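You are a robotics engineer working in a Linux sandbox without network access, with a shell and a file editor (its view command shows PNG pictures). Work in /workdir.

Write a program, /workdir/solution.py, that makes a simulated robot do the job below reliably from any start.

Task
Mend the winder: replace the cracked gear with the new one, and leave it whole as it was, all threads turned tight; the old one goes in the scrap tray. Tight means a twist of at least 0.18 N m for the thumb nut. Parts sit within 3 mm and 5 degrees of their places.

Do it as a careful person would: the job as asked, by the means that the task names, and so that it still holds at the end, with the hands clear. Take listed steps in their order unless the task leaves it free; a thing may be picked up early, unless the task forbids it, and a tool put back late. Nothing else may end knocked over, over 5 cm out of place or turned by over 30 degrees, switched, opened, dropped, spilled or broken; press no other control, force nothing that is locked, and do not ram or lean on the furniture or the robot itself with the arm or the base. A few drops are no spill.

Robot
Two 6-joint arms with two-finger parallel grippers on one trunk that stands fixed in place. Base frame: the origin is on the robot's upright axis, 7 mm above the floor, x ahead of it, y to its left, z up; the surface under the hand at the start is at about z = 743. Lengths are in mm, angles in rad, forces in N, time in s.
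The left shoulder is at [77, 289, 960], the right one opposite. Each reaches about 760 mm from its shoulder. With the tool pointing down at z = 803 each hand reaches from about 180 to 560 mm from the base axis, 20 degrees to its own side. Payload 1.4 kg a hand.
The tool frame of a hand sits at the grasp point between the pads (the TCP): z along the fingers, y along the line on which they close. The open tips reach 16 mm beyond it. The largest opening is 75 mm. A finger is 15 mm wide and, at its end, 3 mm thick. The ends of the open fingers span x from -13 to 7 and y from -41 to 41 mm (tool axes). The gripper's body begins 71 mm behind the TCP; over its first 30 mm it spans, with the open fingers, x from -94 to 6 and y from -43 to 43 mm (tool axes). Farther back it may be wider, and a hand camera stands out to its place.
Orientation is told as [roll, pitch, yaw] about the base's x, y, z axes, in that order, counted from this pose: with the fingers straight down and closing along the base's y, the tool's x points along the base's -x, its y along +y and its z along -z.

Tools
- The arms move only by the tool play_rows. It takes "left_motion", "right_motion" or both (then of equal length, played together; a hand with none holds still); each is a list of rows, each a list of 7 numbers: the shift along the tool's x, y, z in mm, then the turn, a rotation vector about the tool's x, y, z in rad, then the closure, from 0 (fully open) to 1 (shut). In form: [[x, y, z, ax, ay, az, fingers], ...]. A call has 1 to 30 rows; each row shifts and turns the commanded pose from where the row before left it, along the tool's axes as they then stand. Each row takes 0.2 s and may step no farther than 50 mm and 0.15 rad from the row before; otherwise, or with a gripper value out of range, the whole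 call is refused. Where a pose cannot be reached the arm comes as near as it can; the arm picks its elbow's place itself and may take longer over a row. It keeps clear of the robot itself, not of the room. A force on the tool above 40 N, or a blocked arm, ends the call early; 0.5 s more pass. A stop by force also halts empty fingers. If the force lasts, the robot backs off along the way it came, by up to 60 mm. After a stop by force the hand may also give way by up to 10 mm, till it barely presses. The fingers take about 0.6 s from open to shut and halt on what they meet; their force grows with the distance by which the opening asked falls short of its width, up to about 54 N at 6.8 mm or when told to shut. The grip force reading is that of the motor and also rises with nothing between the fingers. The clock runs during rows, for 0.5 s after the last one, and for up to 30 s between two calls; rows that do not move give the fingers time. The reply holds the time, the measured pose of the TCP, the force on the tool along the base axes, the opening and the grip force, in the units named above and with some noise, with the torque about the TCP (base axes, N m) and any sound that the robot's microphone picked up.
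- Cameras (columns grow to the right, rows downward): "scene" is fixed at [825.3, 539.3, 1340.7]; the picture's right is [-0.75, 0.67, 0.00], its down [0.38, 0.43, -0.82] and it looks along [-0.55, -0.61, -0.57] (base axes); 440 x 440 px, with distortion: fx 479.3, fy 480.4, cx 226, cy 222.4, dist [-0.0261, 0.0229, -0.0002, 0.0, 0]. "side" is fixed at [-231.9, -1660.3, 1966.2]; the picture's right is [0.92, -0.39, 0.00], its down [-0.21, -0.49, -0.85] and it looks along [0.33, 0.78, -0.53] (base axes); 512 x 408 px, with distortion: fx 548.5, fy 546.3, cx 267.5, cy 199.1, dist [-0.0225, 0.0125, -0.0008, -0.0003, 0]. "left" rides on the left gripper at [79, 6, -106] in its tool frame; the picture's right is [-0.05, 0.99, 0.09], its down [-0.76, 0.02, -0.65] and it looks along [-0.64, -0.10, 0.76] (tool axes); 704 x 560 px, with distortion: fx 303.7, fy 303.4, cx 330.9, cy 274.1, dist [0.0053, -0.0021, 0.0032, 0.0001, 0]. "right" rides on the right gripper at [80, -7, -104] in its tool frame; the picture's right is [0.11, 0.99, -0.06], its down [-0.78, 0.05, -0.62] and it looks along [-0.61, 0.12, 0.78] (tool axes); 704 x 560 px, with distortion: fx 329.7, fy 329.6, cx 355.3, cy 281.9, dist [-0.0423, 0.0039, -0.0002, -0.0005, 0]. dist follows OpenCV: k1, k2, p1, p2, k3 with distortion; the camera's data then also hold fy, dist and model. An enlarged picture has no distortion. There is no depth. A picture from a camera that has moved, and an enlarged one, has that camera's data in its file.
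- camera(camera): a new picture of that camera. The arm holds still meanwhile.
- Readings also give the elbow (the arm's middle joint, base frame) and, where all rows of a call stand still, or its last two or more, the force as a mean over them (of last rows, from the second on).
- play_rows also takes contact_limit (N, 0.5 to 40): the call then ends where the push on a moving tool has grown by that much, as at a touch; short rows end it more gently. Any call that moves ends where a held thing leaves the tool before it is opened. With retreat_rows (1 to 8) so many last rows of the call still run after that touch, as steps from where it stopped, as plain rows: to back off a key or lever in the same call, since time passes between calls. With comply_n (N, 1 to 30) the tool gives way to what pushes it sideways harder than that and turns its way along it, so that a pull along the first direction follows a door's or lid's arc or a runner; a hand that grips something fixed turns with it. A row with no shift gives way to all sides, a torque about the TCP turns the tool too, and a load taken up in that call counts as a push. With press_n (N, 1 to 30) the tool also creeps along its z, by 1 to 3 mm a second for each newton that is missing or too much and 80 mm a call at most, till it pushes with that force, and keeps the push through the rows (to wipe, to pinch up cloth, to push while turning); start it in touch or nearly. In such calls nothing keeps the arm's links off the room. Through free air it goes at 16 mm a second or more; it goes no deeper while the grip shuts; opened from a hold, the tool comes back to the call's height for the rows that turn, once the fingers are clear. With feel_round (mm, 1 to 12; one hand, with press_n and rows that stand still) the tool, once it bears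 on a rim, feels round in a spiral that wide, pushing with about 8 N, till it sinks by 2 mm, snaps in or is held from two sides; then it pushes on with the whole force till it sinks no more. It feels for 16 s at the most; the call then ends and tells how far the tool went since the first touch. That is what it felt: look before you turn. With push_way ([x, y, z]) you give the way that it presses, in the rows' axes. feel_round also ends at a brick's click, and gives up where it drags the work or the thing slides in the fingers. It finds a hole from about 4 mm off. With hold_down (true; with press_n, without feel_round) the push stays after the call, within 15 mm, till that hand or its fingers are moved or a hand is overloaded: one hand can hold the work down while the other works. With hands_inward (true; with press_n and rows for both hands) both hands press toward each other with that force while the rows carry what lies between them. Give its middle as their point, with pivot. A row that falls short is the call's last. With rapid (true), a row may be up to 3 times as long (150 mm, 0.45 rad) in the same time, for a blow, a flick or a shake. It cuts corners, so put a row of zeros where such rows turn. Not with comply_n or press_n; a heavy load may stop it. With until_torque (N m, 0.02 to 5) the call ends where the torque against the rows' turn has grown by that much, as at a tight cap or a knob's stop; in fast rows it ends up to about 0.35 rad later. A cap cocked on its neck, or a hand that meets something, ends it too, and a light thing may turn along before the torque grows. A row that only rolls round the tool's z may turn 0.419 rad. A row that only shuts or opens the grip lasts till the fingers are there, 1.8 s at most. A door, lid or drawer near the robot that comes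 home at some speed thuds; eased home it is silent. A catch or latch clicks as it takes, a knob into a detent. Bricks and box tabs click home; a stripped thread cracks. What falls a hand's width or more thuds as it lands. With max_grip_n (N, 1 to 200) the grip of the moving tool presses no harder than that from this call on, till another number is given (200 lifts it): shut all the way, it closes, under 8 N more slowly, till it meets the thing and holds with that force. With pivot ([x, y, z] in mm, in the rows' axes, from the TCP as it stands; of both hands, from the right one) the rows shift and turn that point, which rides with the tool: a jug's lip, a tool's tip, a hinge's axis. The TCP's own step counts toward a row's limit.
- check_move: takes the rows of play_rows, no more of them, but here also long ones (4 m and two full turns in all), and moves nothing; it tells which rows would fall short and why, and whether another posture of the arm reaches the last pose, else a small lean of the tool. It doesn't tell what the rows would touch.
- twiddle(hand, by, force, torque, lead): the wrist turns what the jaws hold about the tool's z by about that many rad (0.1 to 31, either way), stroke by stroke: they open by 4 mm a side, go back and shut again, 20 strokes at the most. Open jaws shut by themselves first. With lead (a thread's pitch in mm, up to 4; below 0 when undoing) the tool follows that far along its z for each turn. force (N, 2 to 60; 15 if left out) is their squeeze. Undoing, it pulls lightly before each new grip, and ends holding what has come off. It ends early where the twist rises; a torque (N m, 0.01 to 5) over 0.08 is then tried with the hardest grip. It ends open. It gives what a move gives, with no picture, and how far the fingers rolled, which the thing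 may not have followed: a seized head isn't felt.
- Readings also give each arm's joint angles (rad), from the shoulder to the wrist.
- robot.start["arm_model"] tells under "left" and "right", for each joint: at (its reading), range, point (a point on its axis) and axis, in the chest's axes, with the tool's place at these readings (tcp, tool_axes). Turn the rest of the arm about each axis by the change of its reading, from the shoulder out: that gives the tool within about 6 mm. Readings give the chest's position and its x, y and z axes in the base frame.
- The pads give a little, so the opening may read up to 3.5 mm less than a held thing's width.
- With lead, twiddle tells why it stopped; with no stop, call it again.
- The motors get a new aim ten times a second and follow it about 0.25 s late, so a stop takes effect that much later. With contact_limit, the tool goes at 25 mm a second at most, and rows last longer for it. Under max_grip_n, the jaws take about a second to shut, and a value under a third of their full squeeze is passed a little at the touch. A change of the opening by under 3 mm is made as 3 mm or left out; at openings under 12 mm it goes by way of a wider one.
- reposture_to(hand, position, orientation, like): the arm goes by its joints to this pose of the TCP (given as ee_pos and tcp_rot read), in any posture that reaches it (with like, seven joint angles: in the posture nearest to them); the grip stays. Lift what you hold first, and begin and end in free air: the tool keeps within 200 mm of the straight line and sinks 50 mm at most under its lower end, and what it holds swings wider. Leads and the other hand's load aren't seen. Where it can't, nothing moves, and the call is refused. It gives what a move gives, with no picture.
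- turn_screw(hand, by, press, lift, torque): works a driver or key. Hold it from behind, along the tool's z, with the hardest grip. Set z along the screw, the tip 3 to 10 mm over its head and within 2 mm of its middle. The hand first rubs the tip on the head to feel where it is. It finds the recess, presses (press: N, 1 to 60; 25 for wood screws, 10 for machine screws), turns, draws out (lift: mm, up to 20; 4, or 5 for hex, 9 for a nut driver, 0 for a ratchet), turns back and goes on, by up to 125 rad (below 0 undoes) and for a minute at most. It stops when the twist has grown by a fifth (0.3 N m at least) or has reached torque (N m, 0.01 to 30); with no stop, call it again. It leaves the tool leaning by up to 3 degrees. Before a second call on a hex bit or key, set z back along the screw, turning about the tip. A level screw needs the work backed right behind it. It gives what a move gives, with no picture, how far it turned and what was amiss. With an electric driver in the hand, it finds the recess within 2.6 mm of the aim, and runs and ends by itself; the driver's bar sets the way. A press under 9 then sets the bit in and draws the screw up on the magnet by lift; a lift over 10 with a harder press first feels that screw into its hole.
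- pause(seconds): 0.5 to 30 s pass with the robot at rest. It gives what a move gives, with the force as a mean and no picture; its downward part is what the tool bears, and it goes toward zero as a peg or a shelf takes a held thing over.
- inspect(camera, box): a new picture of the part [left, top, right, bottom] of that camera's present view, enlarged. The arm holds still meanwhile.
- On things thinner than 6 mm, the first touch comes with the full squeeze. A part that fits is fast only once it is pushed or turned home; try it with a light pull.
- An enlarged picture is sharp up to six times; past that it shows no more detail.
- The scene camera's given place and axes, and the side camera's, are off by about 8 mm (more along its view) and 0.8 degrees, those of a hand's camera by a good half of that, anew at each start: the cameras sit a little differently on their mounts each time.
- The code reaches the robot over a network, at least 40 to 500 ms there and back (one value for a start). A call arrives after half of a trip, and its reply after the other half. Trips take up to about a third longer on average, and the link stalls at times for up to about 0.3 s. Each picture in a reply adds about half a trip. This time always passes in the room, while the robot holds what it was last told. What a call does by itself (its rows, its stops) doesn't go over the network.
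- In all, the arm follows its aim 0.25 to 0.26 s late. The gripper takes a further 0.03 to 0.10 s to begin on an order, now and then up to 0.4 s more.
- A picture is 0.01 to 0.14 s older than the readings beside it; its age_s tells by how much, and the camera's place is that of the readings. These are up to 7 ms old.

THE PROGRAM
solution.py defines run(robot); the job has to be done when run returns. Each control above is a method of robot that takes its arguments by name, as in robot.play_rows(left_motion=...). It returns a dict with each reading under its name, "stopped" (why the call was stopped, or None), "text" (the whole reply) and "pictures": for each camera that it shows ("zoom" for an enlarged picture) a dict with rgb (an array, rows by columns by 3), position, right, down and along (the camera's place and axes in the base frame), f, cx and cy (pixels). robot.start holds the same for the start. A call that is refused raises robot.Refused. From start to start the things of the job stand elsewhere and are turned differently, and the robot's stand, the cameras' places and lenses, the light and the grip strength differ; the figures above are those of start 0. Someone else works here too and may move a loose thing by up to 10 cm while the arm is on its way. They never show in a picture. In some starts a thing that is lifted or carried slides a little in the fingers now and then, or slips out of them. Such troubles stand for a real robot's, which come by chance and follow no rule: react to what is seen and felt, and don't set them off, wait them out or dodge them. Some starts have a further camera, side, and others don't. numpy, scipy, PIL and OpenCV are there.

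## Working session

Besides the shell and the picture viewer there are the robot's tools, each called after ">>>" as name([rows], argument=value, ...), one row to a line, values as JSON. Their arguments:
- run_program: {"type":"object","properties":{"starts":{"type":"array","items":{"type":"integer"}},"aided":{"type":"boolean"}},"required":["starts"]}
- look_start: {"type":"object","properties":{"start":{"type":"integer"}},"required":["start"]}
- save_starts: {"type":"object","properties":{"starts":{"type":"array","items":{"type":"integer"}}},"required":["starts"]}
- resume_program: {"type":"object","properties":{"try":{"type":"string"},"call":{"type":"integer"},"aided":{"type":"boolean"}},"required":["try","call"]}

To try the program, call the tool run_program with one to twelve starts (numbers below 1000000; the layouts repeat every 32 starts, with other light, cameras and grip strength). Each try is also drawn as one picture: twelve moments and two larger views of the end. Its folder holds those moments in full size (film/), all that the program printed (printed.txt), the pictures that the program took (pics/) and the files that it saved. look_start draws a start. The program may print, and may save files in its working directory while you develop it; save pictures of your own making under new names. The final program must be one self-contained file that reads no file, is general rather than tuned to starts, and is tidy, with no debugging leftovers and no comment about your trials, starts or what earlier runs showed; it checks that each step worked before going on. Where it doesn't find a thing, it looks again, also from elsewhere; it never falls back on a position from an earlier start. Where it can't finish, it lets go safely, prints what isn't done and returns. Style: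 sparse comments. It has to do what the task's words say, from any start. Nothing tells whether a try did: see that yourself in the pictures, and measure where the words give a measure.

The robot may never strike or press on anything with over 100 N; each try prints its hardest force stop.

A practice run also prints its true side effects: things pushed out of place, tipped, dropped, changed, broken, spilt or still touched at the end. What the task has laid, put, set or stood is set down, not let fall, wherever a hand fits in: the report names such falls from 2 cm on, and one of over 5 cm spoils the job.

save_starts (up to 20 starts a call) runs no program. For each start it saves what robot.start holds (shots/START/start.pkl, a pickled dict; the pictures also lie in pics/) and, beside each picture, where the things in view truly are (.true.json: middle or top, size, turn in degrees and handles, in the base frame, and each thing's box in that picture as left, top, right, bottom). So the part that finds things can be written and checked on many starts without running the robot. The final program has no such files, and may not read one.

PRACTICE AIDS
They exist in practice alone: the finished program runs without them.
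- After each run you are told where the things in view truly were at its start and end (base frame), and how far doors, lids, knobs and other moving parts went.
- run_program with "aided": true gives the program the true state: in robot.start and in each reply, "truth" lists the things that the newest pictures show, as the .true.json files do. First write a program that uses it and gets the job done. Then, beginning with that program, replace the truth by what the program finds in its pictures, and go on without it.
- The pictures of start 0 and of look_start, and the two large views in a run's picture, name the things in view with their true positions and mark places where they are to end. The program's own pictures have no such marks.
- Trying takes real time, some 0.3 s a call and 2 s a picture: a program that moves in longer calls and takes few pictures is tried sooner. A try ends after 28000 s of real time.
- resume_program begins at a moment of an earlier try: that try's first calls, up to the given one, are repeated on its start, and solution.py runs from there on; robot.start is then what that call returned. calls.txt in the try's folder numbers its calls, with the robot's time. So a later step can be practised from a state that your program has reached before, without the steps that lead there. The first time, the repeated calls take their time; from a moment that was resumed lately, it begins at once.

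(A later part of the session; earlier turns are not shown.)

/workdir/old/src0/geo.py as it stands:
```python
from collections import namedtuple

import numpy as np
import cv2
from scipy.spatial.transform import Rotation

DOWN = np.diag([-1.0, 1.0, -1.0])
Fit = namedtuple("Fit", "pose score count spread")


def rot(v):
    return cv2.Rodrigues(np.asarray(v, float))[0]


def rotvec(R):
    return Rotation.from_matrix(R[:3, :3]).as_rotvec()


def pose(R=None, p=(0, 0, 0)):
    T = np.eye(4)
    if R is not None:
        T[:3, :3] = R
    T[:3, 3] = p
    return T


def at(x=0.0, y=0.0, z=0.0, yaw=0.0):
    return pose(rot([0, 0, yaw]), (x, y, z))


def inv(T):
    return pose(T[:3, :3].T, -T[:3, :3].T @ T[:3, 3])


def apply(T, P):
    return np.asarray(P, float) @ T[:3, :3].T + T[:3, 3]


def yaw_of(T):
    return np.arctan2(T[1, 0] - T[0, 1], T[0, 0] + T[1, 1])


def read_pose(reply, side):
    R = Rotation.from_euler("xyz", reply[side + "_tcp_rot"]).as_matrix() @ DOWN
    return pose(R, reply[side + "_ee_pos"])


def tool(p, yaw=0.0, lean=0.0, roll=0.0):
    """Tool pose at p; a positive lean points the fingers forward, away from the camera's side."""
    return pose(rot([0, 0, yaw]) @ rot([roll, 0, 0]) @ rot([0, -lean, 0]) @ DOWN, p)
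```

```bash
cd /workdir; cat src/job.py
```

```text
PITCH = 1.25
GRIP = 40
TIGHT = 0.18


class Job(Search):
    def watch(self, hand, thing):
        """Looks at the thing, from a little higher if need be."""
        point = apply(thing.pose, (0, 0, min(thing.high[2] / 2, 25)))
        if not (self.look(hand, thing, point) or self.look(hand, thing, point, 2 * thing.radius + 30, 20)):
            raise Mishap(f"the {thing.name} isn't seen", None if thing.seated or thing is hand.held else thing)

    def reach_for(self, hand, thing, grasp):
        self.use(hand)
        hand.closure = 1 - self.opening(thing) / 75
        self.travel(hand, thing.pose @ grasp)
        self.close_in(hand, thing, grasp)

    def close_in(self, hand, thing, grasp, slack=1.5):
        for k in range(5):
            self.watch(hand, thing)
            miss = gap(hand.pose, thing.pose @ grasp)
            log("reach miss", miss * DEG)
            if max(np.linalg.norm(miss[:2]), abs(miss[2])) < slack + 0.15 * k * k:
                return
            hand.settle(thing.pose @ grasp, max(miss[2], 12))
        raise Mishap(f"the fingers don't get round the {thing.name}")

    def grasp(self, hand, thing, force):
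        if not -5 < hand.shut(force) - thing.width < 4:
            hand.open(self.opening(thing))
            raise Mishap(f"the fingers missed the {thing.name}")

    def take(self, hand, thing):
        hand.held, hand.grip, thing.seated = thing, inv(hand.pose) @ thing.pose, False

    def lift(self, hand, height):
        goal = at(z=height) @ hand.pose
        for pull in (0, 4, 10, 18, 26):
            hand.glide(goal, 4, pull=pull)
            log("lift", pull, gap(goal, hand.pose) * DEG)
            if gap(goal, hand.pose)[2] < 12:
                return
        thing = hand.held
        self.release(hand)
        raise Mishap(f"the {thing.name} doesn't come free")

    def pick(self, thing, plan):
        self.reach_for(plan.hand, thing, plan.grasp)
        self.grasp(plan.hand, thing, GRIP)
        self.take(plan.hand, thing)
        self.lift(plan.hand, 18 + thing.depth * (thing.pose[2, 3] > self.table + 15))
        self.watch(plan.hand, thing)

    def release(self, hand):
        thing, hand.held = hand.held, None
        hand.relax()
        hand.open(self.opening(thing))

    def set_down(self, hand, goal):
        thing = hand.held
        self.travel(hand, goal @ inv(hand.grip))
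        self.watch(hand, thing)
        hand.settle(at(z=1) @ goal @ inv(hand.grip), gap(thing.pose, goal)[2], push=5)
        log("set down", gap(thing.pose, goal) * DEG)
        self.watch(hand, thing)
        if gap(thing.pose, goal)[2] > 6:
            self.bare = self.bare & (Terrain([thing], 0, 10).grid == 0)
            raise Mishap(f"something is in the way of the {thing.name}")
        self.release(hand)
        thing.pose = at(*thing.pose[:3, 3], yaw_of(thing.pose))
        self.travel(hand, hand.pose)
        self.watch(hand, thing)

    def scrap(self, hand, goal):
        place = inv(self.tray.pose) @ goal
        self.travel(hand, goal @ inv(hand.grip))
        self.watch(hand, self.tray)
        self.set_down(hand, self.tray.pose @ place)

    def seat_near(self, thing, T):
        if thing is self.nut:
            return at(*(self.base.pose @ thing.seat)[:3, 3], yaw_of(T))
        return min(self.seats(thing), key=lambda seat: abs(yaw_of(inv(seat) @ T)))

    def line_up(self, hand, goal, height, aside=(0, 0)):
        """Comes down to this height over the seat until the held part arrives true. Returns the tool's aim."""
        thing = hand.held
        for k in range(6):
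            target = at(*aside, height) @ self.seat_near(thing, goal)
            hand.settle(target @ inv(hand.grip), 12)
            self.watch(hand, thing)
            target = at(*aside, height) @ self.seat_near(thing, goal)
            miss = gap(thing.pose, target)
            log("line up", miss * DEG, (hand.friction * 1e3).round(), (hand.bias * 1e3).round())
            if np.linalg.norm(miss * (1, 1, 0.2, 20, 20, max(thing.high[0], 20) * bool(thing.period))) < 0.8 + 0.1 * k:
                break
        return target @ inv(hand.grip)

    def start_on(self, hand, goal, enough):
        """Gets the held part started on its shaft, by enough mm at least."""
        thing = hand.held
        for aside in [(0, 0), (0, 0), *(1.2 * circle(1, n=5)[[0, 2, 4, 1, 3]])]:
            self.travel(hand, self.seat_near(thing, goal) @ inv(hand.grip))
            self.watch(hand, thing)
            hand.settle(self.line_up(hand, goal, thing.depth + 3, aside), 12, 14)
            hand.loosen(thing.middle, 0.3, 0.002)
            self.watch(hand, thing)
            miss = gap(thing.pose, self.seat_near(thing, goal))
            log("START ON", thing.name, aside, miss * DEG, hand.reading("ft_force"))
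            if miss[2] < thing.depth - enough and np.linalg.norm(miss[:2]) < 2:
                return
        raise Mishap(f"the {thing.name} doesn't go on")

    def push_home(self, hand, goal):
        thing = hand.held
        for push, turn in ((0, 0), (3, 0.04), (3, -0.04), (6, 0.1), (6, -0.1), (12, 0.05), (20, -0.05)):
            seat = self.seat_near(thing, goal)
            turn *= 0.2 if thing is self.bridge else 1
            hand.glide(seat @ at(z=-5, yaw=turn) @ inv(hand.grip), 3, pull=-push)
            hand.loosen(thing.middle, 0.3, 0.002)
            self.watch(hand, thing)
            log("push home", push, turn, gap(thing.pose, seat) * DEG, hand.reading("ft_force"))
            if gap(thing.pose, seat)[2] < 1.5:
                return
        self.lift(hand, thing.depth + 18 - gap(thing.pose, seat)[2])
        raise Mishap(f"the {thing.name} doesn't go home")

    def fit(self, hand, goal):
        thing = hand.held
        self.start_on(hand, goal, 3)
        if thing is self.new:
            self.line_up(hand, goal, 13)
        self.push_home(hand, goal)
        self.release(hand)
        self.travel(hand, hand.pose)
        thing.pose = self.seat_near(thing, goal)
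        self.watch(hand, thing)
        seat = self.seat_near(thing, goal)
        log("FITTED", thing.name, gap(thing.pose, seat) * DEG)
        if np.linalg.norm(gap(thing.pose, seat)[:3]) > 2.5:
            raise Mishap(f"the {thing.name} doesn't sit right")
        thing.pose, thing.seated = at(*seat[:3, 3], yaw_of(thing.pose)), True

    def park(self, thing):
        plan = next(self.spots(thing), None)
        if not plan:
            raise Trouble(f"there is no room for the {thing.name}")
        if plan.hand.held is not thing:
            self.pick(thing, plan)
        self.set_down(plan.hand, plan.goal)

    def bring(self, thing, goals, put):
        """Takes the thing to one of the goals, by way of the table if no one grasp serves."""
        plan = self.direct(thing, goals, self.holds(thing))
        if not plan:
            halfway = (thing.pose[:3, 3] + goals[0][:3, 3]) / 2
            stops = (p for p in self.spots(thing, halfway) if self.direct(thing, goals, self.options(thing, p.goal)))
            stop = next(stops, None)
            if not stop:
                raise Trouble(f"no hand can bring the {thing.name} to its place")
            if stop.hand.held is not thing:
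                self.pick(thing, stop)
            self.set_down(stop.hand, stop.goal)
            plan = self.direct(thing, goals, self.holds(thing))
            if not plan:
                raise Mishap(f"the {thing.name} stands out of reach")
        if plan.hand.held is not thing:
            self.pick(thing, plan)
        put(plan.hand, plan.goal)

    def scrap_old(self):
        self.bring(self.old, [self.tray.pose @ at(z=TRAY_FLOOR, yaw=k * np.pi / 4) for k in range(8)], self.scrap)

    def refit(self, thing):
        self.bring(thing, self.seats(thing), self.fit)

    def nut_height(self):
        return gap(self.nut.pose, self.base.pose @ self.nut.seat)[2]

    def turn_nut(self, hand, angle, pace=0.13, pitch=PITCH, **how):
        """Takes the hand round the stud, along the thread. Tells whether it went all the way."""
        start, axis = hand.pose, apply(self.base.pose, self.nut.seat[:3, 3])
        step = np.array([0, 0, pitch / (2 * np.pi), 0, 0, 1])
        done = hand.follow([nudge(start, a * step, axis) for a in np.linspace(0, angle, int(abs(angle) / pace) + 2)[1:]], **how)
        log("turn", round(angle, 2), done, gap(hand.pose, start)[:3], round(yaw_of(hand.pose @ inv(start)), 3), hand.reading("ft_torque"), hand.reading("ft_force"))
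        hand.loosen(axis, 0.3, 0.003)
        return done

    def wind_back(self, hand, grasp, end):
        """Opens and goes back round the nut for a new stroke."""
        hand.open(46)
        if hand.adrift:
            hand.regain_aim()
        self.turn_nut(hand, end - yaw_of(inv(self.nut.pose) @ hand.pose @ inv(grasp)), 0.14, 0)
        self.close_in(hand, self.nut, at(yaw=end) @ grasp, 2.2)

    def unscrew(self):
        nut = self.nut
        hand, grasp, low, high = self.stroke()
        log("stroke", hand.side, low, high, tilt_of(grasp @ pose(DOWN)))
        self.reach_for(hand, nut, at(yaw=low) @ grasp)
        for _ in range(int(70 / (high - low))):
            self.grasp(hand, nut, GRIP)
            self.turn_nut(hand, high - low)
            nut.pose = nut.pose @ at(z=PITCH * (high - low) / (2 * np.pi))
            if self.nut_height() > 6.3:
                start = hand.pose
                hand.glide(at(z=12) @ start, 4)
                log("pull", gap(hand.pose, start) * DEG)
                if gap(hand.pose, start)[2] > 4:
                    nut.pose = hand.pose @ inv(start) @ nut.pose
                    self.take(hand, nut)
                    self.lift(hand, 14)
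                    return self.watch(hand, nut)
                hand.relax()
            self.wind_back(hand, grasp, low)
        raise Trouble("the thumb nut doesn't come off")

    def remove_nut(self):
        if self.nut.seated:
            self.unscrew()
        self.park(self.nut)

    def start_nut(self, hand, _):
        nut = self.nut
        _, grasp, low, high = self.stroke()
        hand.grip = inv(grasp)
        self.start_on(hand, self.base.pose @ nut.seat @ at(yaw=high), 0.6)
        self.turn_nut(hand, low - high, pull=-2)
        self.watch(hand, nut)
        self.release(hand)
        nut.pose, nut.seated = self.base.pose @ nut.seat @ at(z=self.nut_height()), True

    def tighten(self, hand):
        """Turns on in small steps. Tells whether the twist, less the wrist's friction, got well past the mark."""
        self.grasp(hand, self.nut, 200)
        start, axis, twists = hand.pose, self.nut.pose[:3, 3], [0.0]
        for angle in np.arange(1, 31) * -0.015:
            hand.play([hand.joints(nudge(start, np.r_[0, 0, 0, 0, 0, angle], axis)) + hand.bias] * 3)
            twists.append(hand.reading("ft_torque")[2] - FRICTION[5] * STIFFNESS[5] / 1000)
            log("tighten", round(angle, 3), round(yaw_of(hand.pose @ inv(start)), 3), round(twists[-1], 2), gap(hand.pose, start)[:3])
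            if np.mean(twists[-2:]) > 1.7 * TIGHT:
                break
        hand.relax()
        hand.loosen(self.base.middle, 1, 0.03)
        return np.mean(twists[-2:]) > 1.7 * TIGHT

    def screw_on(self):
        nut = self.nut
        if not nut.seated:
            self.bring(nut, self.seats(nut), self.start_nut)
        hand, grasp, low, high = self.stroke()
        self.reach_for(hand, nut, at(yaw=high) @ grasp)
        for _ in range(int(70 / (high - low)) + 3):
            self.grasp(hand, nut, 10)
            snug = not self.turn_nut(hand, low - high, pull=-1, until_torque=0.1)
            self.wind_back(hand, grasp, high)
            log("NUT HEIGHT", self.nut_height())
            if snug and self.nut_height() < 1.5:
                tight = self.tighten(hand)
                self.wind_back(hand, grasp, high)
                if tight:
                    return
        raise Trouble("the thumb nut doesn't come tight")

    def persist(self, step, *things):
        for tries_left in range(6, -1, -1):
            try:
                for thing in self.things:
                    if thing.lost:
                        self.find(thing)
                return step(*things)
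            except Mishap as mishap:
                log("MISHAP", mishap)
                if not tries_left:
                    raise

    def steps(self):
        return [("find the winder", self.survey),
                ("take off the cone", self.park, self.cone),
                ("take off the crank", self.park, self.crank),
                ("take off the thumb nut", self.remove_nut),
                ("take off the bridge", self.park, self.bridge),
                ("put the cracked gear in the scrap tray", self.scrap_old),
                ("fit the new gear", self.refit, self.new),
                ("put back the bridge", self.refit, self.bridge),
                ("screw on the thumb nut", self.screw_on),
                ("put back the crank", self.refit, self.crank),
                ("put back the cone", self.refit, self.cone)]
```

>>> run_program(starts=[0,2,14], aided=true)

```text
start 0: the program ran to its end; ended at 308 s after 190 calls; force stops 0; side effects: none; picture: runs/020_start0/film.png
truly, at the start (base frame, mm): wool winder base middle [425.0, -14.0, 788.0], turned -75.0 degrees; large gear middle [418.0, 13.0, 779.0], turned -75.0 degrees; new gear middle [520.0, -218.0, 759.0], turned -104.0 degrees; gear bridge middle [425.0, -14.0, 780.0], turned -75.0 degrees; crank middle [418.0, 12.0, 805.0], turned -75.0 degrees; winding cone middle [439.0, -67.0, 829.0], turned -75.0 degrees; thumb nut middle [399.0, 85.0, 794.0], turned -75.0 degrees; cracked gear middle [442.0, -66.0, 779.0], turned -75.0 degrees; scrap tray top [442.0, 270.0, 747.0], turned -85.0 degrees; scrap tray middle [442.0, 270.0, 757.0], turned -85.0 degrees; leaflet middle [659.0, 37.0, 876.0], turned -79.0 degrees; pen cap middle [578.0, -317.0, 750.0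], turned -46.0 degrees; felt pen middle [622.0, -275.0, 749.0], turned -46.0 degrees; thread take-up lever middle [749.0, 173.0, 1015.0], slid to 0.0 (shut 0.0, open 34.0)
truly, at the end (base frame, mm): wool winder base middle [417.0, -26.0, 788.0], turned -70.0 degrees; large gear middle [408.0, -1.0, 779.0], turned -70.0 degrees; new gear middle [520.0, -218.0, 759.0], turned -104.0 degrees; gear bridge middle [417.0, -26.0, 780.0], turned -70.0 degrees; crank middle [424.0, -196.0, 763.0], turned -106.0 degrees; winding cone middle [476.0, -365.0, 787.0], turned -109.0 degrees; thumb nut middle [382.0, 70.0, 794.0], turned 14.0 degrees; cracked gear middle [439.0, -76.0, 779.0], turned -70.0 degrees; scrap tray top [442.0, 270.0, 747.0], turned -85.0 degrees; scrap tray middle [442.0, 270.0, 757.0], turned -85.0 degrees; leaflet middle [659.0, 37.0, 876.0], turned -79.0 degrees; pen cap middle [578.0, -317.0, 750.0], turned -46.0 degrees; bobbin cover middle [750.0, 163.0, 815.0], slid to 0.0 (shut 0.0, open 32.0); bobbin middle [763.0, 165.0, 807.0], turned -79.0 degrees; felt pen middle [622.0, -275.0, 749.0], turned -46.0 degrees; fabric swatch middle [576.0, 452.0, 743.0], its own corners [[486.0, 479.0, 743.0], [509.0, 393.0, 743.0], [664.0, 428.0, 743.0], [641.0, 513.0, 743.0]], 100% lying open
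truly, parts that move: thread take-up lever slides from 0 (shut) to 34 (open) mm: 0 at the start, 0 to 0 on the way, 0 at the end; bobbin cover slides from 0 (shut) to 32 (open) mm: 0 at the start, 0 to 0 on the way, 0 at the end; thread tension dial turns from 0 (shut) to 110 (open) degrees: 41.1 at the start, 41.1 to 41.1 on the way, 41.1 at the end; stitch length dial turns from 0 (shut) to 200 (open) degrees: 100 at the start, 100 to 100 on the way, 100 at the end; stitch selector dial turns from 0 (shut) to 180 (open) degrees: 60 at the start, 60 to 60 on the way, 60 at the end; sewing pedal turns from 0 (shut) to 12 (open) degrees: -0 at the start, -0 to -0 on the way, -0 at the end

start 2: the program ran to its end; ended at 452 s after 256 calls; force stops 0; side effects: none; picture: runs/020_start2/film.png
truly, at the start (base frame, mm): wool winder base middle [426.0, -4.0, 799.0], turned -84.0 degrees; large gear middle [423.0, 23.0, 790.0], turned -84.0 degrees; new gear middle [471.0, -212.0, 770.0], turned -74.0 degrees; gear bridge middle [426.0, -4.0, 790.0], turned -84.0 degrees; crank middle [423.0, 23.0, 815.0], turned -84.0 degrees; winding cone middle [432.0, -59.0, 839.0], turned -84.0 degrees; thumb nut middle [416.0, 97.0, 804.0], turned -84.0 degrees; cracked gear middle [435.0, -58.0, 790.0], turned -84.0 degrees; scrap tray top [466.0, 280.0, 757.0], turned -90.0 degrees; scrap tray middle [466.0, 280.0, 767.0], turned -90.0 degrees; leaflet middle [655.0, -35.0, 886.0], turned -90.0 degrees; felt pen middle [595.0, -378.0, 759.0], turned 7.0 degrees
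truly, at the end (base frame, mm): wool winder base middle [422.0, 14.0, 799.0], turned -84.0 degrees; large gear middle [419.0, 41.0, 790.0], turned -84.0 degrees; new gear middle [471.0, -212.0, 770.0], turned -74.0 degrees; gear bridge middle [422.0, 14.0, 790.0], turned -84.0 degrees; crank middle [384.0, 177.0, 773.0], turned -91.0 degrees; winding cone middle [359.0, -177.0, 797.0], turned -124.0 degrees; thumb nut middle [411.0, 116.0, 804.0], turned -88.0 degrees; cracked gear middle [431.0, -40.0, 790.0], turned -84.0 degrees; scrap tray top [466.0, 280.0, 757.0], turned -90.0 degrees; scrap tray middle [466.0, 280.0, 767.0], turned -90.0 degrees; leaflet middle [655.0, -35.0, 886.0], turned -90.0 degrees; bobbin middle [724.0, 212.0, 763.0], turned -90.0 degrees; empty bobbin middle [724.0, 260.0, 763.0], turned -90.0 degrees; bobbin cover middle [769.0, 70.0, 825.0], slid to 0.0 (shut 0.0, open 32.0); bobbin tray middle [745.0, 260.0, 759.0], turned -90.0 degrees; fabric swatch middle [654.0, 387.0, 754.0], its own corners [[571.0, 431.0, 754.0], [577.0, 343.0, 754.0], [736.0, 346.0, 754.0], [730.0, 435.0, 754.0]], 100% lying open
truly, parts that move: bobbin cover slides from 0 (shut) to 32 (open) mm: 0 at the start, 0 to 0 on the way, 0 at the end; stitch length dial turns from 0 (shut) to 200 (open) degrees: 100 at the start, 100 to 100 on the way, 100 at the end; needle position dial turns from 0 (shut) to 48 (open) degrees: 24 at the start, 24 to 24 on the way, 24 at the end; stitch width dial turns from 0 (shut) to 88 (open) degrees: 0 at the start, 0 to 0 on the way, 0 at the end; thread tension dial turns from 0 (shut) to 110 (open) degrees: 41.1 at the start, 41.1 to 41.1 on the way, 41.1 at the end

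start 14: the program ran to its end; ended at 476 s after 297 calls; force stops 0; side effects: none; picture: runs/020_start14/film.png
truly, at the start (base frame, mm): wool winder base middle [427.0, -61.0, 795.0], turned -92.0 degrees; large gear middle [428.0, -34.0, 786.0], turned -92.0 degrees; new gear middle [494.0, -265.0, 766.0], turned -59.0 degrees; gear bridge middle [427.0, -61.0, 786.0], turned -92.0 degrees; crank middle [428.0, -34.0, 811.0], turned -92.0 degrees; winding cone middle [426.0, -116.0, 835.0], turned -92.0 degrees; thumb nut middle [430.0, 41.0, 800.0], turned -92.0 degrees; cracked gear middle [429.0, -116.0, 786.0], turned -92.0 degrees; scrap tray top [441.0, 226.0, 753.0], turned -86.0 degrees; scrap tray middle [441.0, 226.0, 763.0], turned -86.0 degrees; leaflet middle [662.0, -41.0, 882.0], turned -85.0 degrees
truly, at the end (base frame, mm): wool winder base middle [426.0, -38.0, 795.0], turned -93.0 degrees; large gear middle [427.0, -11.0, 786.0], turned -93.0 degrees; new gear middle [494.0, -265.0, 766.0], turned -59.0 degrees; gear bridge middle [425.0, -38.0, 786.0], turned -93.0 degrees; crank middle [478.0, 118.0, 769.0], turned -97.0 degrees; winding cone middle [358.0, 123.0, 793.0], turned -39.0 degrees; thumb nut middle [431.0, 64.0, 800.0], turned -113.0 degrees; cracked gear middle [426.0, -93.0, 786.0], turned -92.0 degrees; scrap tray top [441.0, 226.0, 753.0], turned -86.0 degrees; scrap tray middle [441.0, 226.0, 763.0], turned -86.0 degrees; leaflet middle [662.0, -41.0, 882.0], turned -85.0 degrees; bobbin cover middle [766.0, 73.0, 821.0], slid to 0.0 (shut 0.0, open 32.0); empty bobbin middle [764.0, 232.0, 759.0], turned -43.0 degrees; fabric swatch middle [627.0, 380.0, 750.0], its own corners [[540.0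, 417.0, 750.0], [553.0, 329.0, 750.0], [711.0, 346.0, 750.0], [698.0, 433.0, 750.0]], 100% lying open; accessory drawer middle [801.0, -41.0, 778.0], slid to 0.0 (shut 0.0, open 95.0); felt pen middle [606.0, -382.0, 755.0], turned 13.0 degrees
truly, parts that move: bobbin cover slides from 0 (shut) to 32 (open) mm: 0 at the start, 0 to 0 on the way, 0 at the end; thread tension dial turns from 0 (shut) to 110 (open) degrees: 41.1 at the start, 41.1 to 41.1 on the way, 41.1 at the end; reverse lever slides from 0 (shut) to 20 (open) mm: -0 at the start, -0 to -0 on the way, -0 at the end; stitch length dial turns from 0 (shut) to 200 (open) degrees: 100 at the start, 100 to 100 on the way, 100 at the end; stitch selector dial turns from 0 (shut) to 180 (open) degrees: 60 at the start, 60 to 60 on the way, 60 at the end; needle position dial turns from 0 (shut) to 48 (open) degrees: 24 at the start, 24 to 24 on the way, 24 at the end; accessory drawer slides from 0 (shut) to 95 (open) mm: 0 at the start, 0 to 0 on the way, 0 at the end; stitch width dial turns from 0 (shut) to 88 (open) degrees: 0 at the start, 0 to 0 on the way, 0 at the end
```

```bash
cd /workdir; cat src/geo.py src/kin.py src/hand.py
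```

```text
from collections import namedtuple
from contextlib import contextmanager
from copy import copy
from functools import lru_cache
from itertools import accumulate, chain, islice

import numpy as np
import cv2
from scipy.linalg import block_diag
from scipy.ndimage import maximum_filter1d
from scipy.spatial.transform import Rotation

DOWN = np.diag([-1.0, 1.0, -1.0])


def rot(v):
    return cv2.Rodrigues(np.asarray(v, float))[0]


def rotvec(R):
    return Rotation.from_matrix(R[:3, :3]).as_rotvec()


def pose(R=None, p=(0, 0, 0)):
    T = np.eye(4)
    if R is not None:
        T[:3, :3] = R
    T[:3, 3] = p
    return T


def at(x=0.0, y=0.0, z=0.0, yaw=0.0):
    return pose(rot([0, 0, yaw]), (x, y, z))


def inv(T):
    return pose(T[:3, :3].T, -T[:3, :3].T @ T[:3, 3])


def apply(T, P):
    return np.asarray(P, float) @ T[:3, :3].T + T[:3, 3]


def yaw_of(T):
    return np.arctan2(T[1, 0] - T[0, 1], T[0, 0] + T[1, 1])


def tilt_of(T):
    return np.arccos(np.clip(T[2, 2], -1, 1))


def wrap(angle, period=2 * np.pi):
    return (angle + period / 2) % period - period / 2


def gap(A, B):
    """Shift and turn, in the outer axes, that take B to A."""
    return np.r_[A[:3, 3] - B[:3, 3], rotvec(A[:3, :3] @ B[:3, :3].T)]


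def nudge(T, step, about=None):
    about = T[:3, 3] if about is None else about
    R = rot(step[3:])
    return pose(R, about - R @ about + step[:3]) @ T


def line(A, B, pace, turn=0.05):
    step = gap(B, A)
    n = int(max(np.linalg.norm(step[:3]) / pace, np.linalg.norm(step[3:]) / turn)) + 1
    return [nudge(A, step * k / n) for k in range(1, n + 1)]


def read_pose(reply, side):
    R = Rotation.from_euler("xyz", reply[side + "_tcp_rot"]).as_matrix() @ DOWN
    return pose(R, reply[side + "_ee_pos"])


def tool(p, yaw=0.0, lean=0.0, roll=0.0):
    """Tool pose at p; a positive lean points the fingers forward, away from the camera's side."""
    return pose(rot([0, 0, yaw]) @ rot([roll, 0, 0]) @ rot([0, -lean, 0]) @ DOWN, p)


class Chain:
    """One arm: swing, three bends in an upright plane, wrist roll and spin."""

    def __init__(self, start, side):
        m = start["arm_model"][side]
        used = [i for i, a in enumerate(m["axis"]) if np.any(a)]
        chest = pose(np.array(start["chest axes"]).T, start["chest position"])
        points = apply(chest, np.array(m["point"])[used])
        axes = unit(np.array(m["axis"])[used] @ chest[:3, :3].T)
        self.foot = np.r_[points[0, :2], points[1, 2]]
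        swing = np.arctan2(-axes[1, 0], axes[1, 1])
        plane = inv(at(*self.foot, swing))
        points, axes = apply(plane, points), axes @ plane[:3, :3].T
        tcp = plane @ chest @ pose(rot(rotvec(np.array(m["tool_axes"]).T)), m["tcp"])
        along = np.linalg.lstsq(np.c_[axes[4], -axes[5]], points[5] - points[4], rcond=None)[0]
        wrist = points[4] + along[0] * axes[4]
        pitch, roll, spin = self.wrist_angles(tcp[:3, :3])
        self.shoulder = points[1, 0]
        self.upper, self.fore = np.linalg.norm(np.diff(points[1:4], axis=0), axis=1)
        self.drop = rot([0, -pitch, 0]) @ (wrist - points[3]) * [1, 0, 1]
        self.wrist = apply(inv(tcp), wrist)
        self.tip = pose(DOWN) @ pose(p=-self.wrist)
        signs = np.sign([axes[0, 2], *axes[1:4, 1], axes[4] @ rot([0, pitch, 0])[:, 0], -axes[5] @ tcp[:3, 2]])
        spans = np.array(m["range"])[used] - np.array(m["at"])[used, None]
        self.low, self.high = np.sort(self.solve(inv(plane) @ tcp)[:, None] + signs[:, None] * spans).T

    @staticmethod
    def wrist_angles(R):
        R = R @ DOWN
        return np.arctan2(R[0, 2], R[2, 2]), np.arcsin(np.clip(-R[1, 2], -1, 1)), np.arctan2(R[1, 0], R[1, 1])

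    def frames(self, q):
        links = [at(*self.foot, q[0]), pose(rot([0, q[1], 0]), (self.shoulder, 0, 0)),
                 pose(rot([0, q[2], 0]), (self.upper, 0, 0)), pose(rot([0, q[3], 0]), (self.fore, 0, 0)),
                 pose(rot([q[4], 0, 0]), self.drop), at(yaw=q[5]), self.tip]
        return list(accumulate(links, np.matmul))

    def forward(self, q):
        return self.frames(q)[-1]

    def jacobian(self, q):
        *joints, tip = self.frames(q)
        axes = np.array([T[:3, k] for T, k in zip(joints, (2, 1, 1, 1, 0, 2))])
        return np.c_[np.cross(axes, [tip[:3, 3] - T[:3, 3] for T in joints]), axes].T

    def solve(self, goal):
        """Joint angles for a tool pose; out of reach, the elbow comes out nearly straight."""
        w = apply(goal, self.wrist) - self.foot
        swing = np.arctan2(w[1], w[0])
        pitch, roll, spin = self.wrist_angles(rot([0, 0, -swing]) @ goal[:3, :3])
        x, _, z = np.array([np.hypot(w[0], w[1]) - self.shoulder, 0, w[2]]) - rot([0, pitch, 0]) @ self.drop
        bend = np.arccos(np.clip((x * x + z * z - self.upper ** 2 - self.fore ** 2) / (2 * self.upper * self.fore), -1, 0.965))
        lift = np.arctan2(-z, x) - np.arctan2(self.fore * np.sin(bend), self.upper + self.fore * np.cos(bend))
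        return np.array([swing, lift, bend, pitch - lift - bend, roll, spin])

    def room(self, q):
        return min((q - self.low).min(), (self.high - q).min(), q[2] - 0.34)


FRICTION = np.array([6, 26, 19, 18, 20, 13]) * 1e-3
STIFFNESS = np.array([80, 80, 80, 10, 10, 5]) * 1e3
PLAY = np.array([4, 2, 2, 3, 3, 2]) * 1e-3


class Trouble(Exception):
    """The job can't go on."""


class Mishap(Trouble):
    """A step has to be begun anew, after a search for the thing that was lost in it."""

    def __init__(self, text, lost=None):
        super().__init__(text)
        if lost:
            lost.lost = True


class Hand:
    """An arm that learns its own friction and, from pictures, how far its readings are off."""

    def __init__(self, robot, side):
        self.robot, self.side, self.reply = robot, side, robot.start
        self.chain = Chain(robot.start, side)
        self.aim, self.adrift = read_pose(robot.start, side), False
        self.q = self.chain.solve(self.aim)
        self.lens = robot.start["pictures"][side]
        self.mount = self.told_mount = inv(self.aim) @ View(self.lens).pose
        self.closure, self.held, self.grip = 0.0, None, None
        self.friction, self.bias = FRICTION.copy(), np.zeros(6)
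        # Joint offsets, sag of the three bends, place of the arm's foot, and play that changes on the way.
        self.errors = np.zeros(21)
        self.cov = np.diag(np.r_[[0.04] * 6, [0.02] * 3, 20, 20, 12, 0.006, 0.006, 0.05, PLAY] ** 2)

    def reading(self, name):
        return np.array(self.reply[f"{self.side}_{name}"])

    def model(self, q, errors):
        frames = self.chain.frames(q)
        weight = apply(frames[-1], self.chain.wrist)
        levers = np.array([(weight - T[:3, 3]) @ frames[0][:3, 0] for T in frames[1:4]]) / 400
        bent = q + errors[:6] + errors[15:] + np.r_[0, errors[6:9] * levers, 0, 0]
        return nudge(self.chain.forward(bent), errors[9:15], self.chain.foot)

    @property
    def pose(self):
        return self.model(self.q, self.errors)

    @property
    def camera(self):
        return self.pose @ self.mount

    def joints(self, goal, rounds=4):
        q = self.chain.solve(goal)
        for _ in range(rounds):
            q = self.chain.solve(goal @ inv(self.model(q, self.errors)) @ self.chain.forward(q))
        return q

    def slopes(self, arm):
        now = self.pose @ arm
        return np.array([gap(self.model(self.q, self.errors + d) @ arm, now) for d in 1e-4 * np.eye(21)]).T / 1e-4

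    def doubt(self, point):
        J = self.slopes(inv(self.pose) @ pose(p=point))
        return np.sqrt(np.diag(J @ self.cov @ J.T))

    def calibrate(self, seen, point, spread):
        arm, prior = inv(seen) @ pose(p=point), self.errors
        self.cov[15:, 15:] += np.diag(PLAY ** 2 / 4)
        for _ in range(2):
            J = self.slopes(arm)
            gain = self.cov @ J.T @ np.linalg.inv(J @ self.cov @ J.T + np.diag(spread ** 2))
            self.errors = prior + gain @ (gap(seen @ arm, self.pose @ arm) + J @ (self.errors - prior))
        self.cov -= gain @ J @ self.cov

    def loosen(self, point, shift, turn):
        """Allows for the winder having crept about this point."""
        x, y, _ = self.chain.foot - point
        ways = np.zeros((3, 21))
        ways[:, [9, 10, 14]] = [[shift, 0, 0], [0, shift, 0], [-y * turn, x * turn, turn]]
        self.cov += ways.T @ ways

    def moved_to(self, reading):
        q = self.chain.solve(reading)
        kept = np.exp(-np.sum((q - self.q) ** 2) / 0.15)
        fade = np.r_[np.ones(15), np.full(6, kept)]
        self.q, self.errors, self.cov = q, self.errors * fade, self.cov * np.outer(fade, fade)
        self.cov[15:, 15:] += np.diag(PLAY ** 2 * (1 - kept ** 2))
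        if self.held:
            self.held.pose = self.pose @ self.grip

    def call(self, control, **arguments):
        self.reply = getattr(self.robot, control)(**arguments)
        self.moved_to(read_pose(self.reply, self.side))

    def picture(self, point=None, radius=None):
        if point is None:
            view = View(self.robot.camera(camera=self.side)["pictures"][self.side])
        else:
            p, size = apply(inv(self.camera), point), np.array(self.lens["rgb"].shape[1::-1])
            scale = self.lens["f"] / max(p[2], 30)
            half = size / 2 * np.clip(2 * radius * scale / size[1], 1 / 6, 1)
            middle = np.clip(p[:2] * scale + (self.lens["cx"], self.lens["cy"]), half, size - half)
            box = [int(v) for v in (*(middle - half), *(middle + half))]
            view = View(self.robot.inspect(camera=self.side, box=box)["pictures"]["zoom"])
        self.moved_to(view.pose @ inv(self.told_mount))
        return view

    def play(self, qs, **options):
        """Commands these joint angles, a row each. Tells whether all of them ran."""
        rows = []
        for q in qs:
            goal = self.chain.forward(np.clip(q, self.chain.low, self.chain.high))
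            for T in line(self.aim, goal, 48, 0.148):
                step = inv(self.aim) @ T
                shift, turn = step[:3, 3].round(1), rotvec(step).round(4)
                self.aim = self.aim @ pose(rot(turn), shift)
                rows.append([float(v) for v in (*shift, *turn, self.closure)])
        for k in range(0, len(rows), 30):
            self.call("play_rows", **{self.side + "_motion": rows[k:k + 30]}, **options)
            stopped = self.reply["stopped"] or "out of reach" in self.reply["text"]
            if stopped:
                self.aim, self.adrift = read_pose(self.reply, self.side), True
            if self.held and self.reading("width") < self.held.width - 9:
                thing, self.held = self.held, None
                raise Mishap(f"the {thing.name} slipped from the fingers", thing)
            if stopped:
                return False
        return True

    def regain_aim(self):
        """After a stop the commanded pose is known only roughly; a move to a stated pose fixes it."""
        self.aim, self.adrift = read_pose(self.reply, self.side), False
        self.call("reposture_to", hand=self.side, position=self.reading("ee_pos").tolist(),
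                  orientation=self.reading("tcp_rot").tolist(), like=self.reading("joint angles").tolist())

    def lead(self, way, pull=0.0):
        """How far the command has to lead the joints for them to move that way, pulling up with this force."""
        pull += self.held.weight if self.held else 0
        return self.bias + way * self.friction + self.chain.jacobian(self.q)[2] * pull / STIFFNESS

    def feel_friction(self):
        middle, down, lags = self.q, np.array([1, 1, 1, -1, 1, 1]), []
        for way in (down, -down) * 2:
            path = np.linspace(self.q + way * self.friction, middle + way * (self.friction + 0.035), 9)
            self.play([*path, path[-1]])
            lags.append(path[-1] - self.q)
        self.bias = np.mean(lags, 0)
        self.friction = np.mean(np.abs(lags - self.bias), 0)
        self.relax()

    def relax(self):
        return self.play([self.q + self.bias])

    def arrive(self, rows, q, way, learn=False, **options):
        """Plays the rows, then eases off. In free air, what is missing corrects the friction's figures."""
        done = self.play(rows + [rows[-1]] * 2 + [q + self.lead(0)] * 2, **options)
        if done and learn:
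            short = np.clip(q - self.q, -0.012, 0.012) * (np.abs(way) == 1)
            self.bias = self.bias + 0.35 * short
            self.friction = np.clip(self.friction + 0.35 * way * short, 0.3 * FRICTION, 2.5 * FRICTION)
        return done

    def follow(self, poses, pull=0.0, **options):
        """Moves through the poses, each joint's command leading by what its friction holds it back."""
        qs = np.array([self.q] + [self.joints(T) for T in poses])
        k = np.arange(len(poses))
        ways = np.clip((qs[np.minimum(k + 2, len(poses))] - qs[np.maximum(k - 1, 0)]) / 0.006, -1, 1)
        return self.arrive(list(qs[1:] + self.lead(ways, pull)), qs[-1], ways[-1], **options)

    def glide(self, goal, pace=5.0, **how):
        return self.follow(line(self.pose, goal, pace), **how)

    def settle(self, goal, rise, beyond=0.0, push=0.0):
        """Comes down on the goal from above, each joint from a known side; then goes on beyond it, or pushes."""
        q, top = self.joints(goal), self.joints(at(z=rise) @ goal)
        way = np.where(q - self.joints(at(z=8) @ goal) < -0.002, -1, 1)
        slack = way * np.maximum(0, 0.014 - way * (q - top))
        rows = [self.q + (top - self.q) * k + self.lead(np.clip((top - self.q) / 0.006, -1, 1)) for k in (0.5, 1)]
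        rows += [top - slack + self.lead(-way)] * 2 + [top - slack + self.lead(way)]
        qs = [self.joints(at(z=z) @ goal) for z in np.linspace(rise, -beyond, int((rise + beyond) / 4) + 2)]
        rows += list(qs + self.lead(way)) + [qs[-1] + self.lead(way, -f) for f in np.arange(push, 0, -1.5)[::-1]]
        return self.arrive(rows, qs[-1], way, learn=not (beyond or push))

    def open(self, width):
        self.closure = float(np.clip(1 - width / 75, 0, 1))
        self.play([self.q + self.bias] * 3)

    def shut(self, force):
        self.closure = 1.0
        self.play([self.q + self.bias] * 7, max_grip_n=force)
        return float(self.reading("width"))
```

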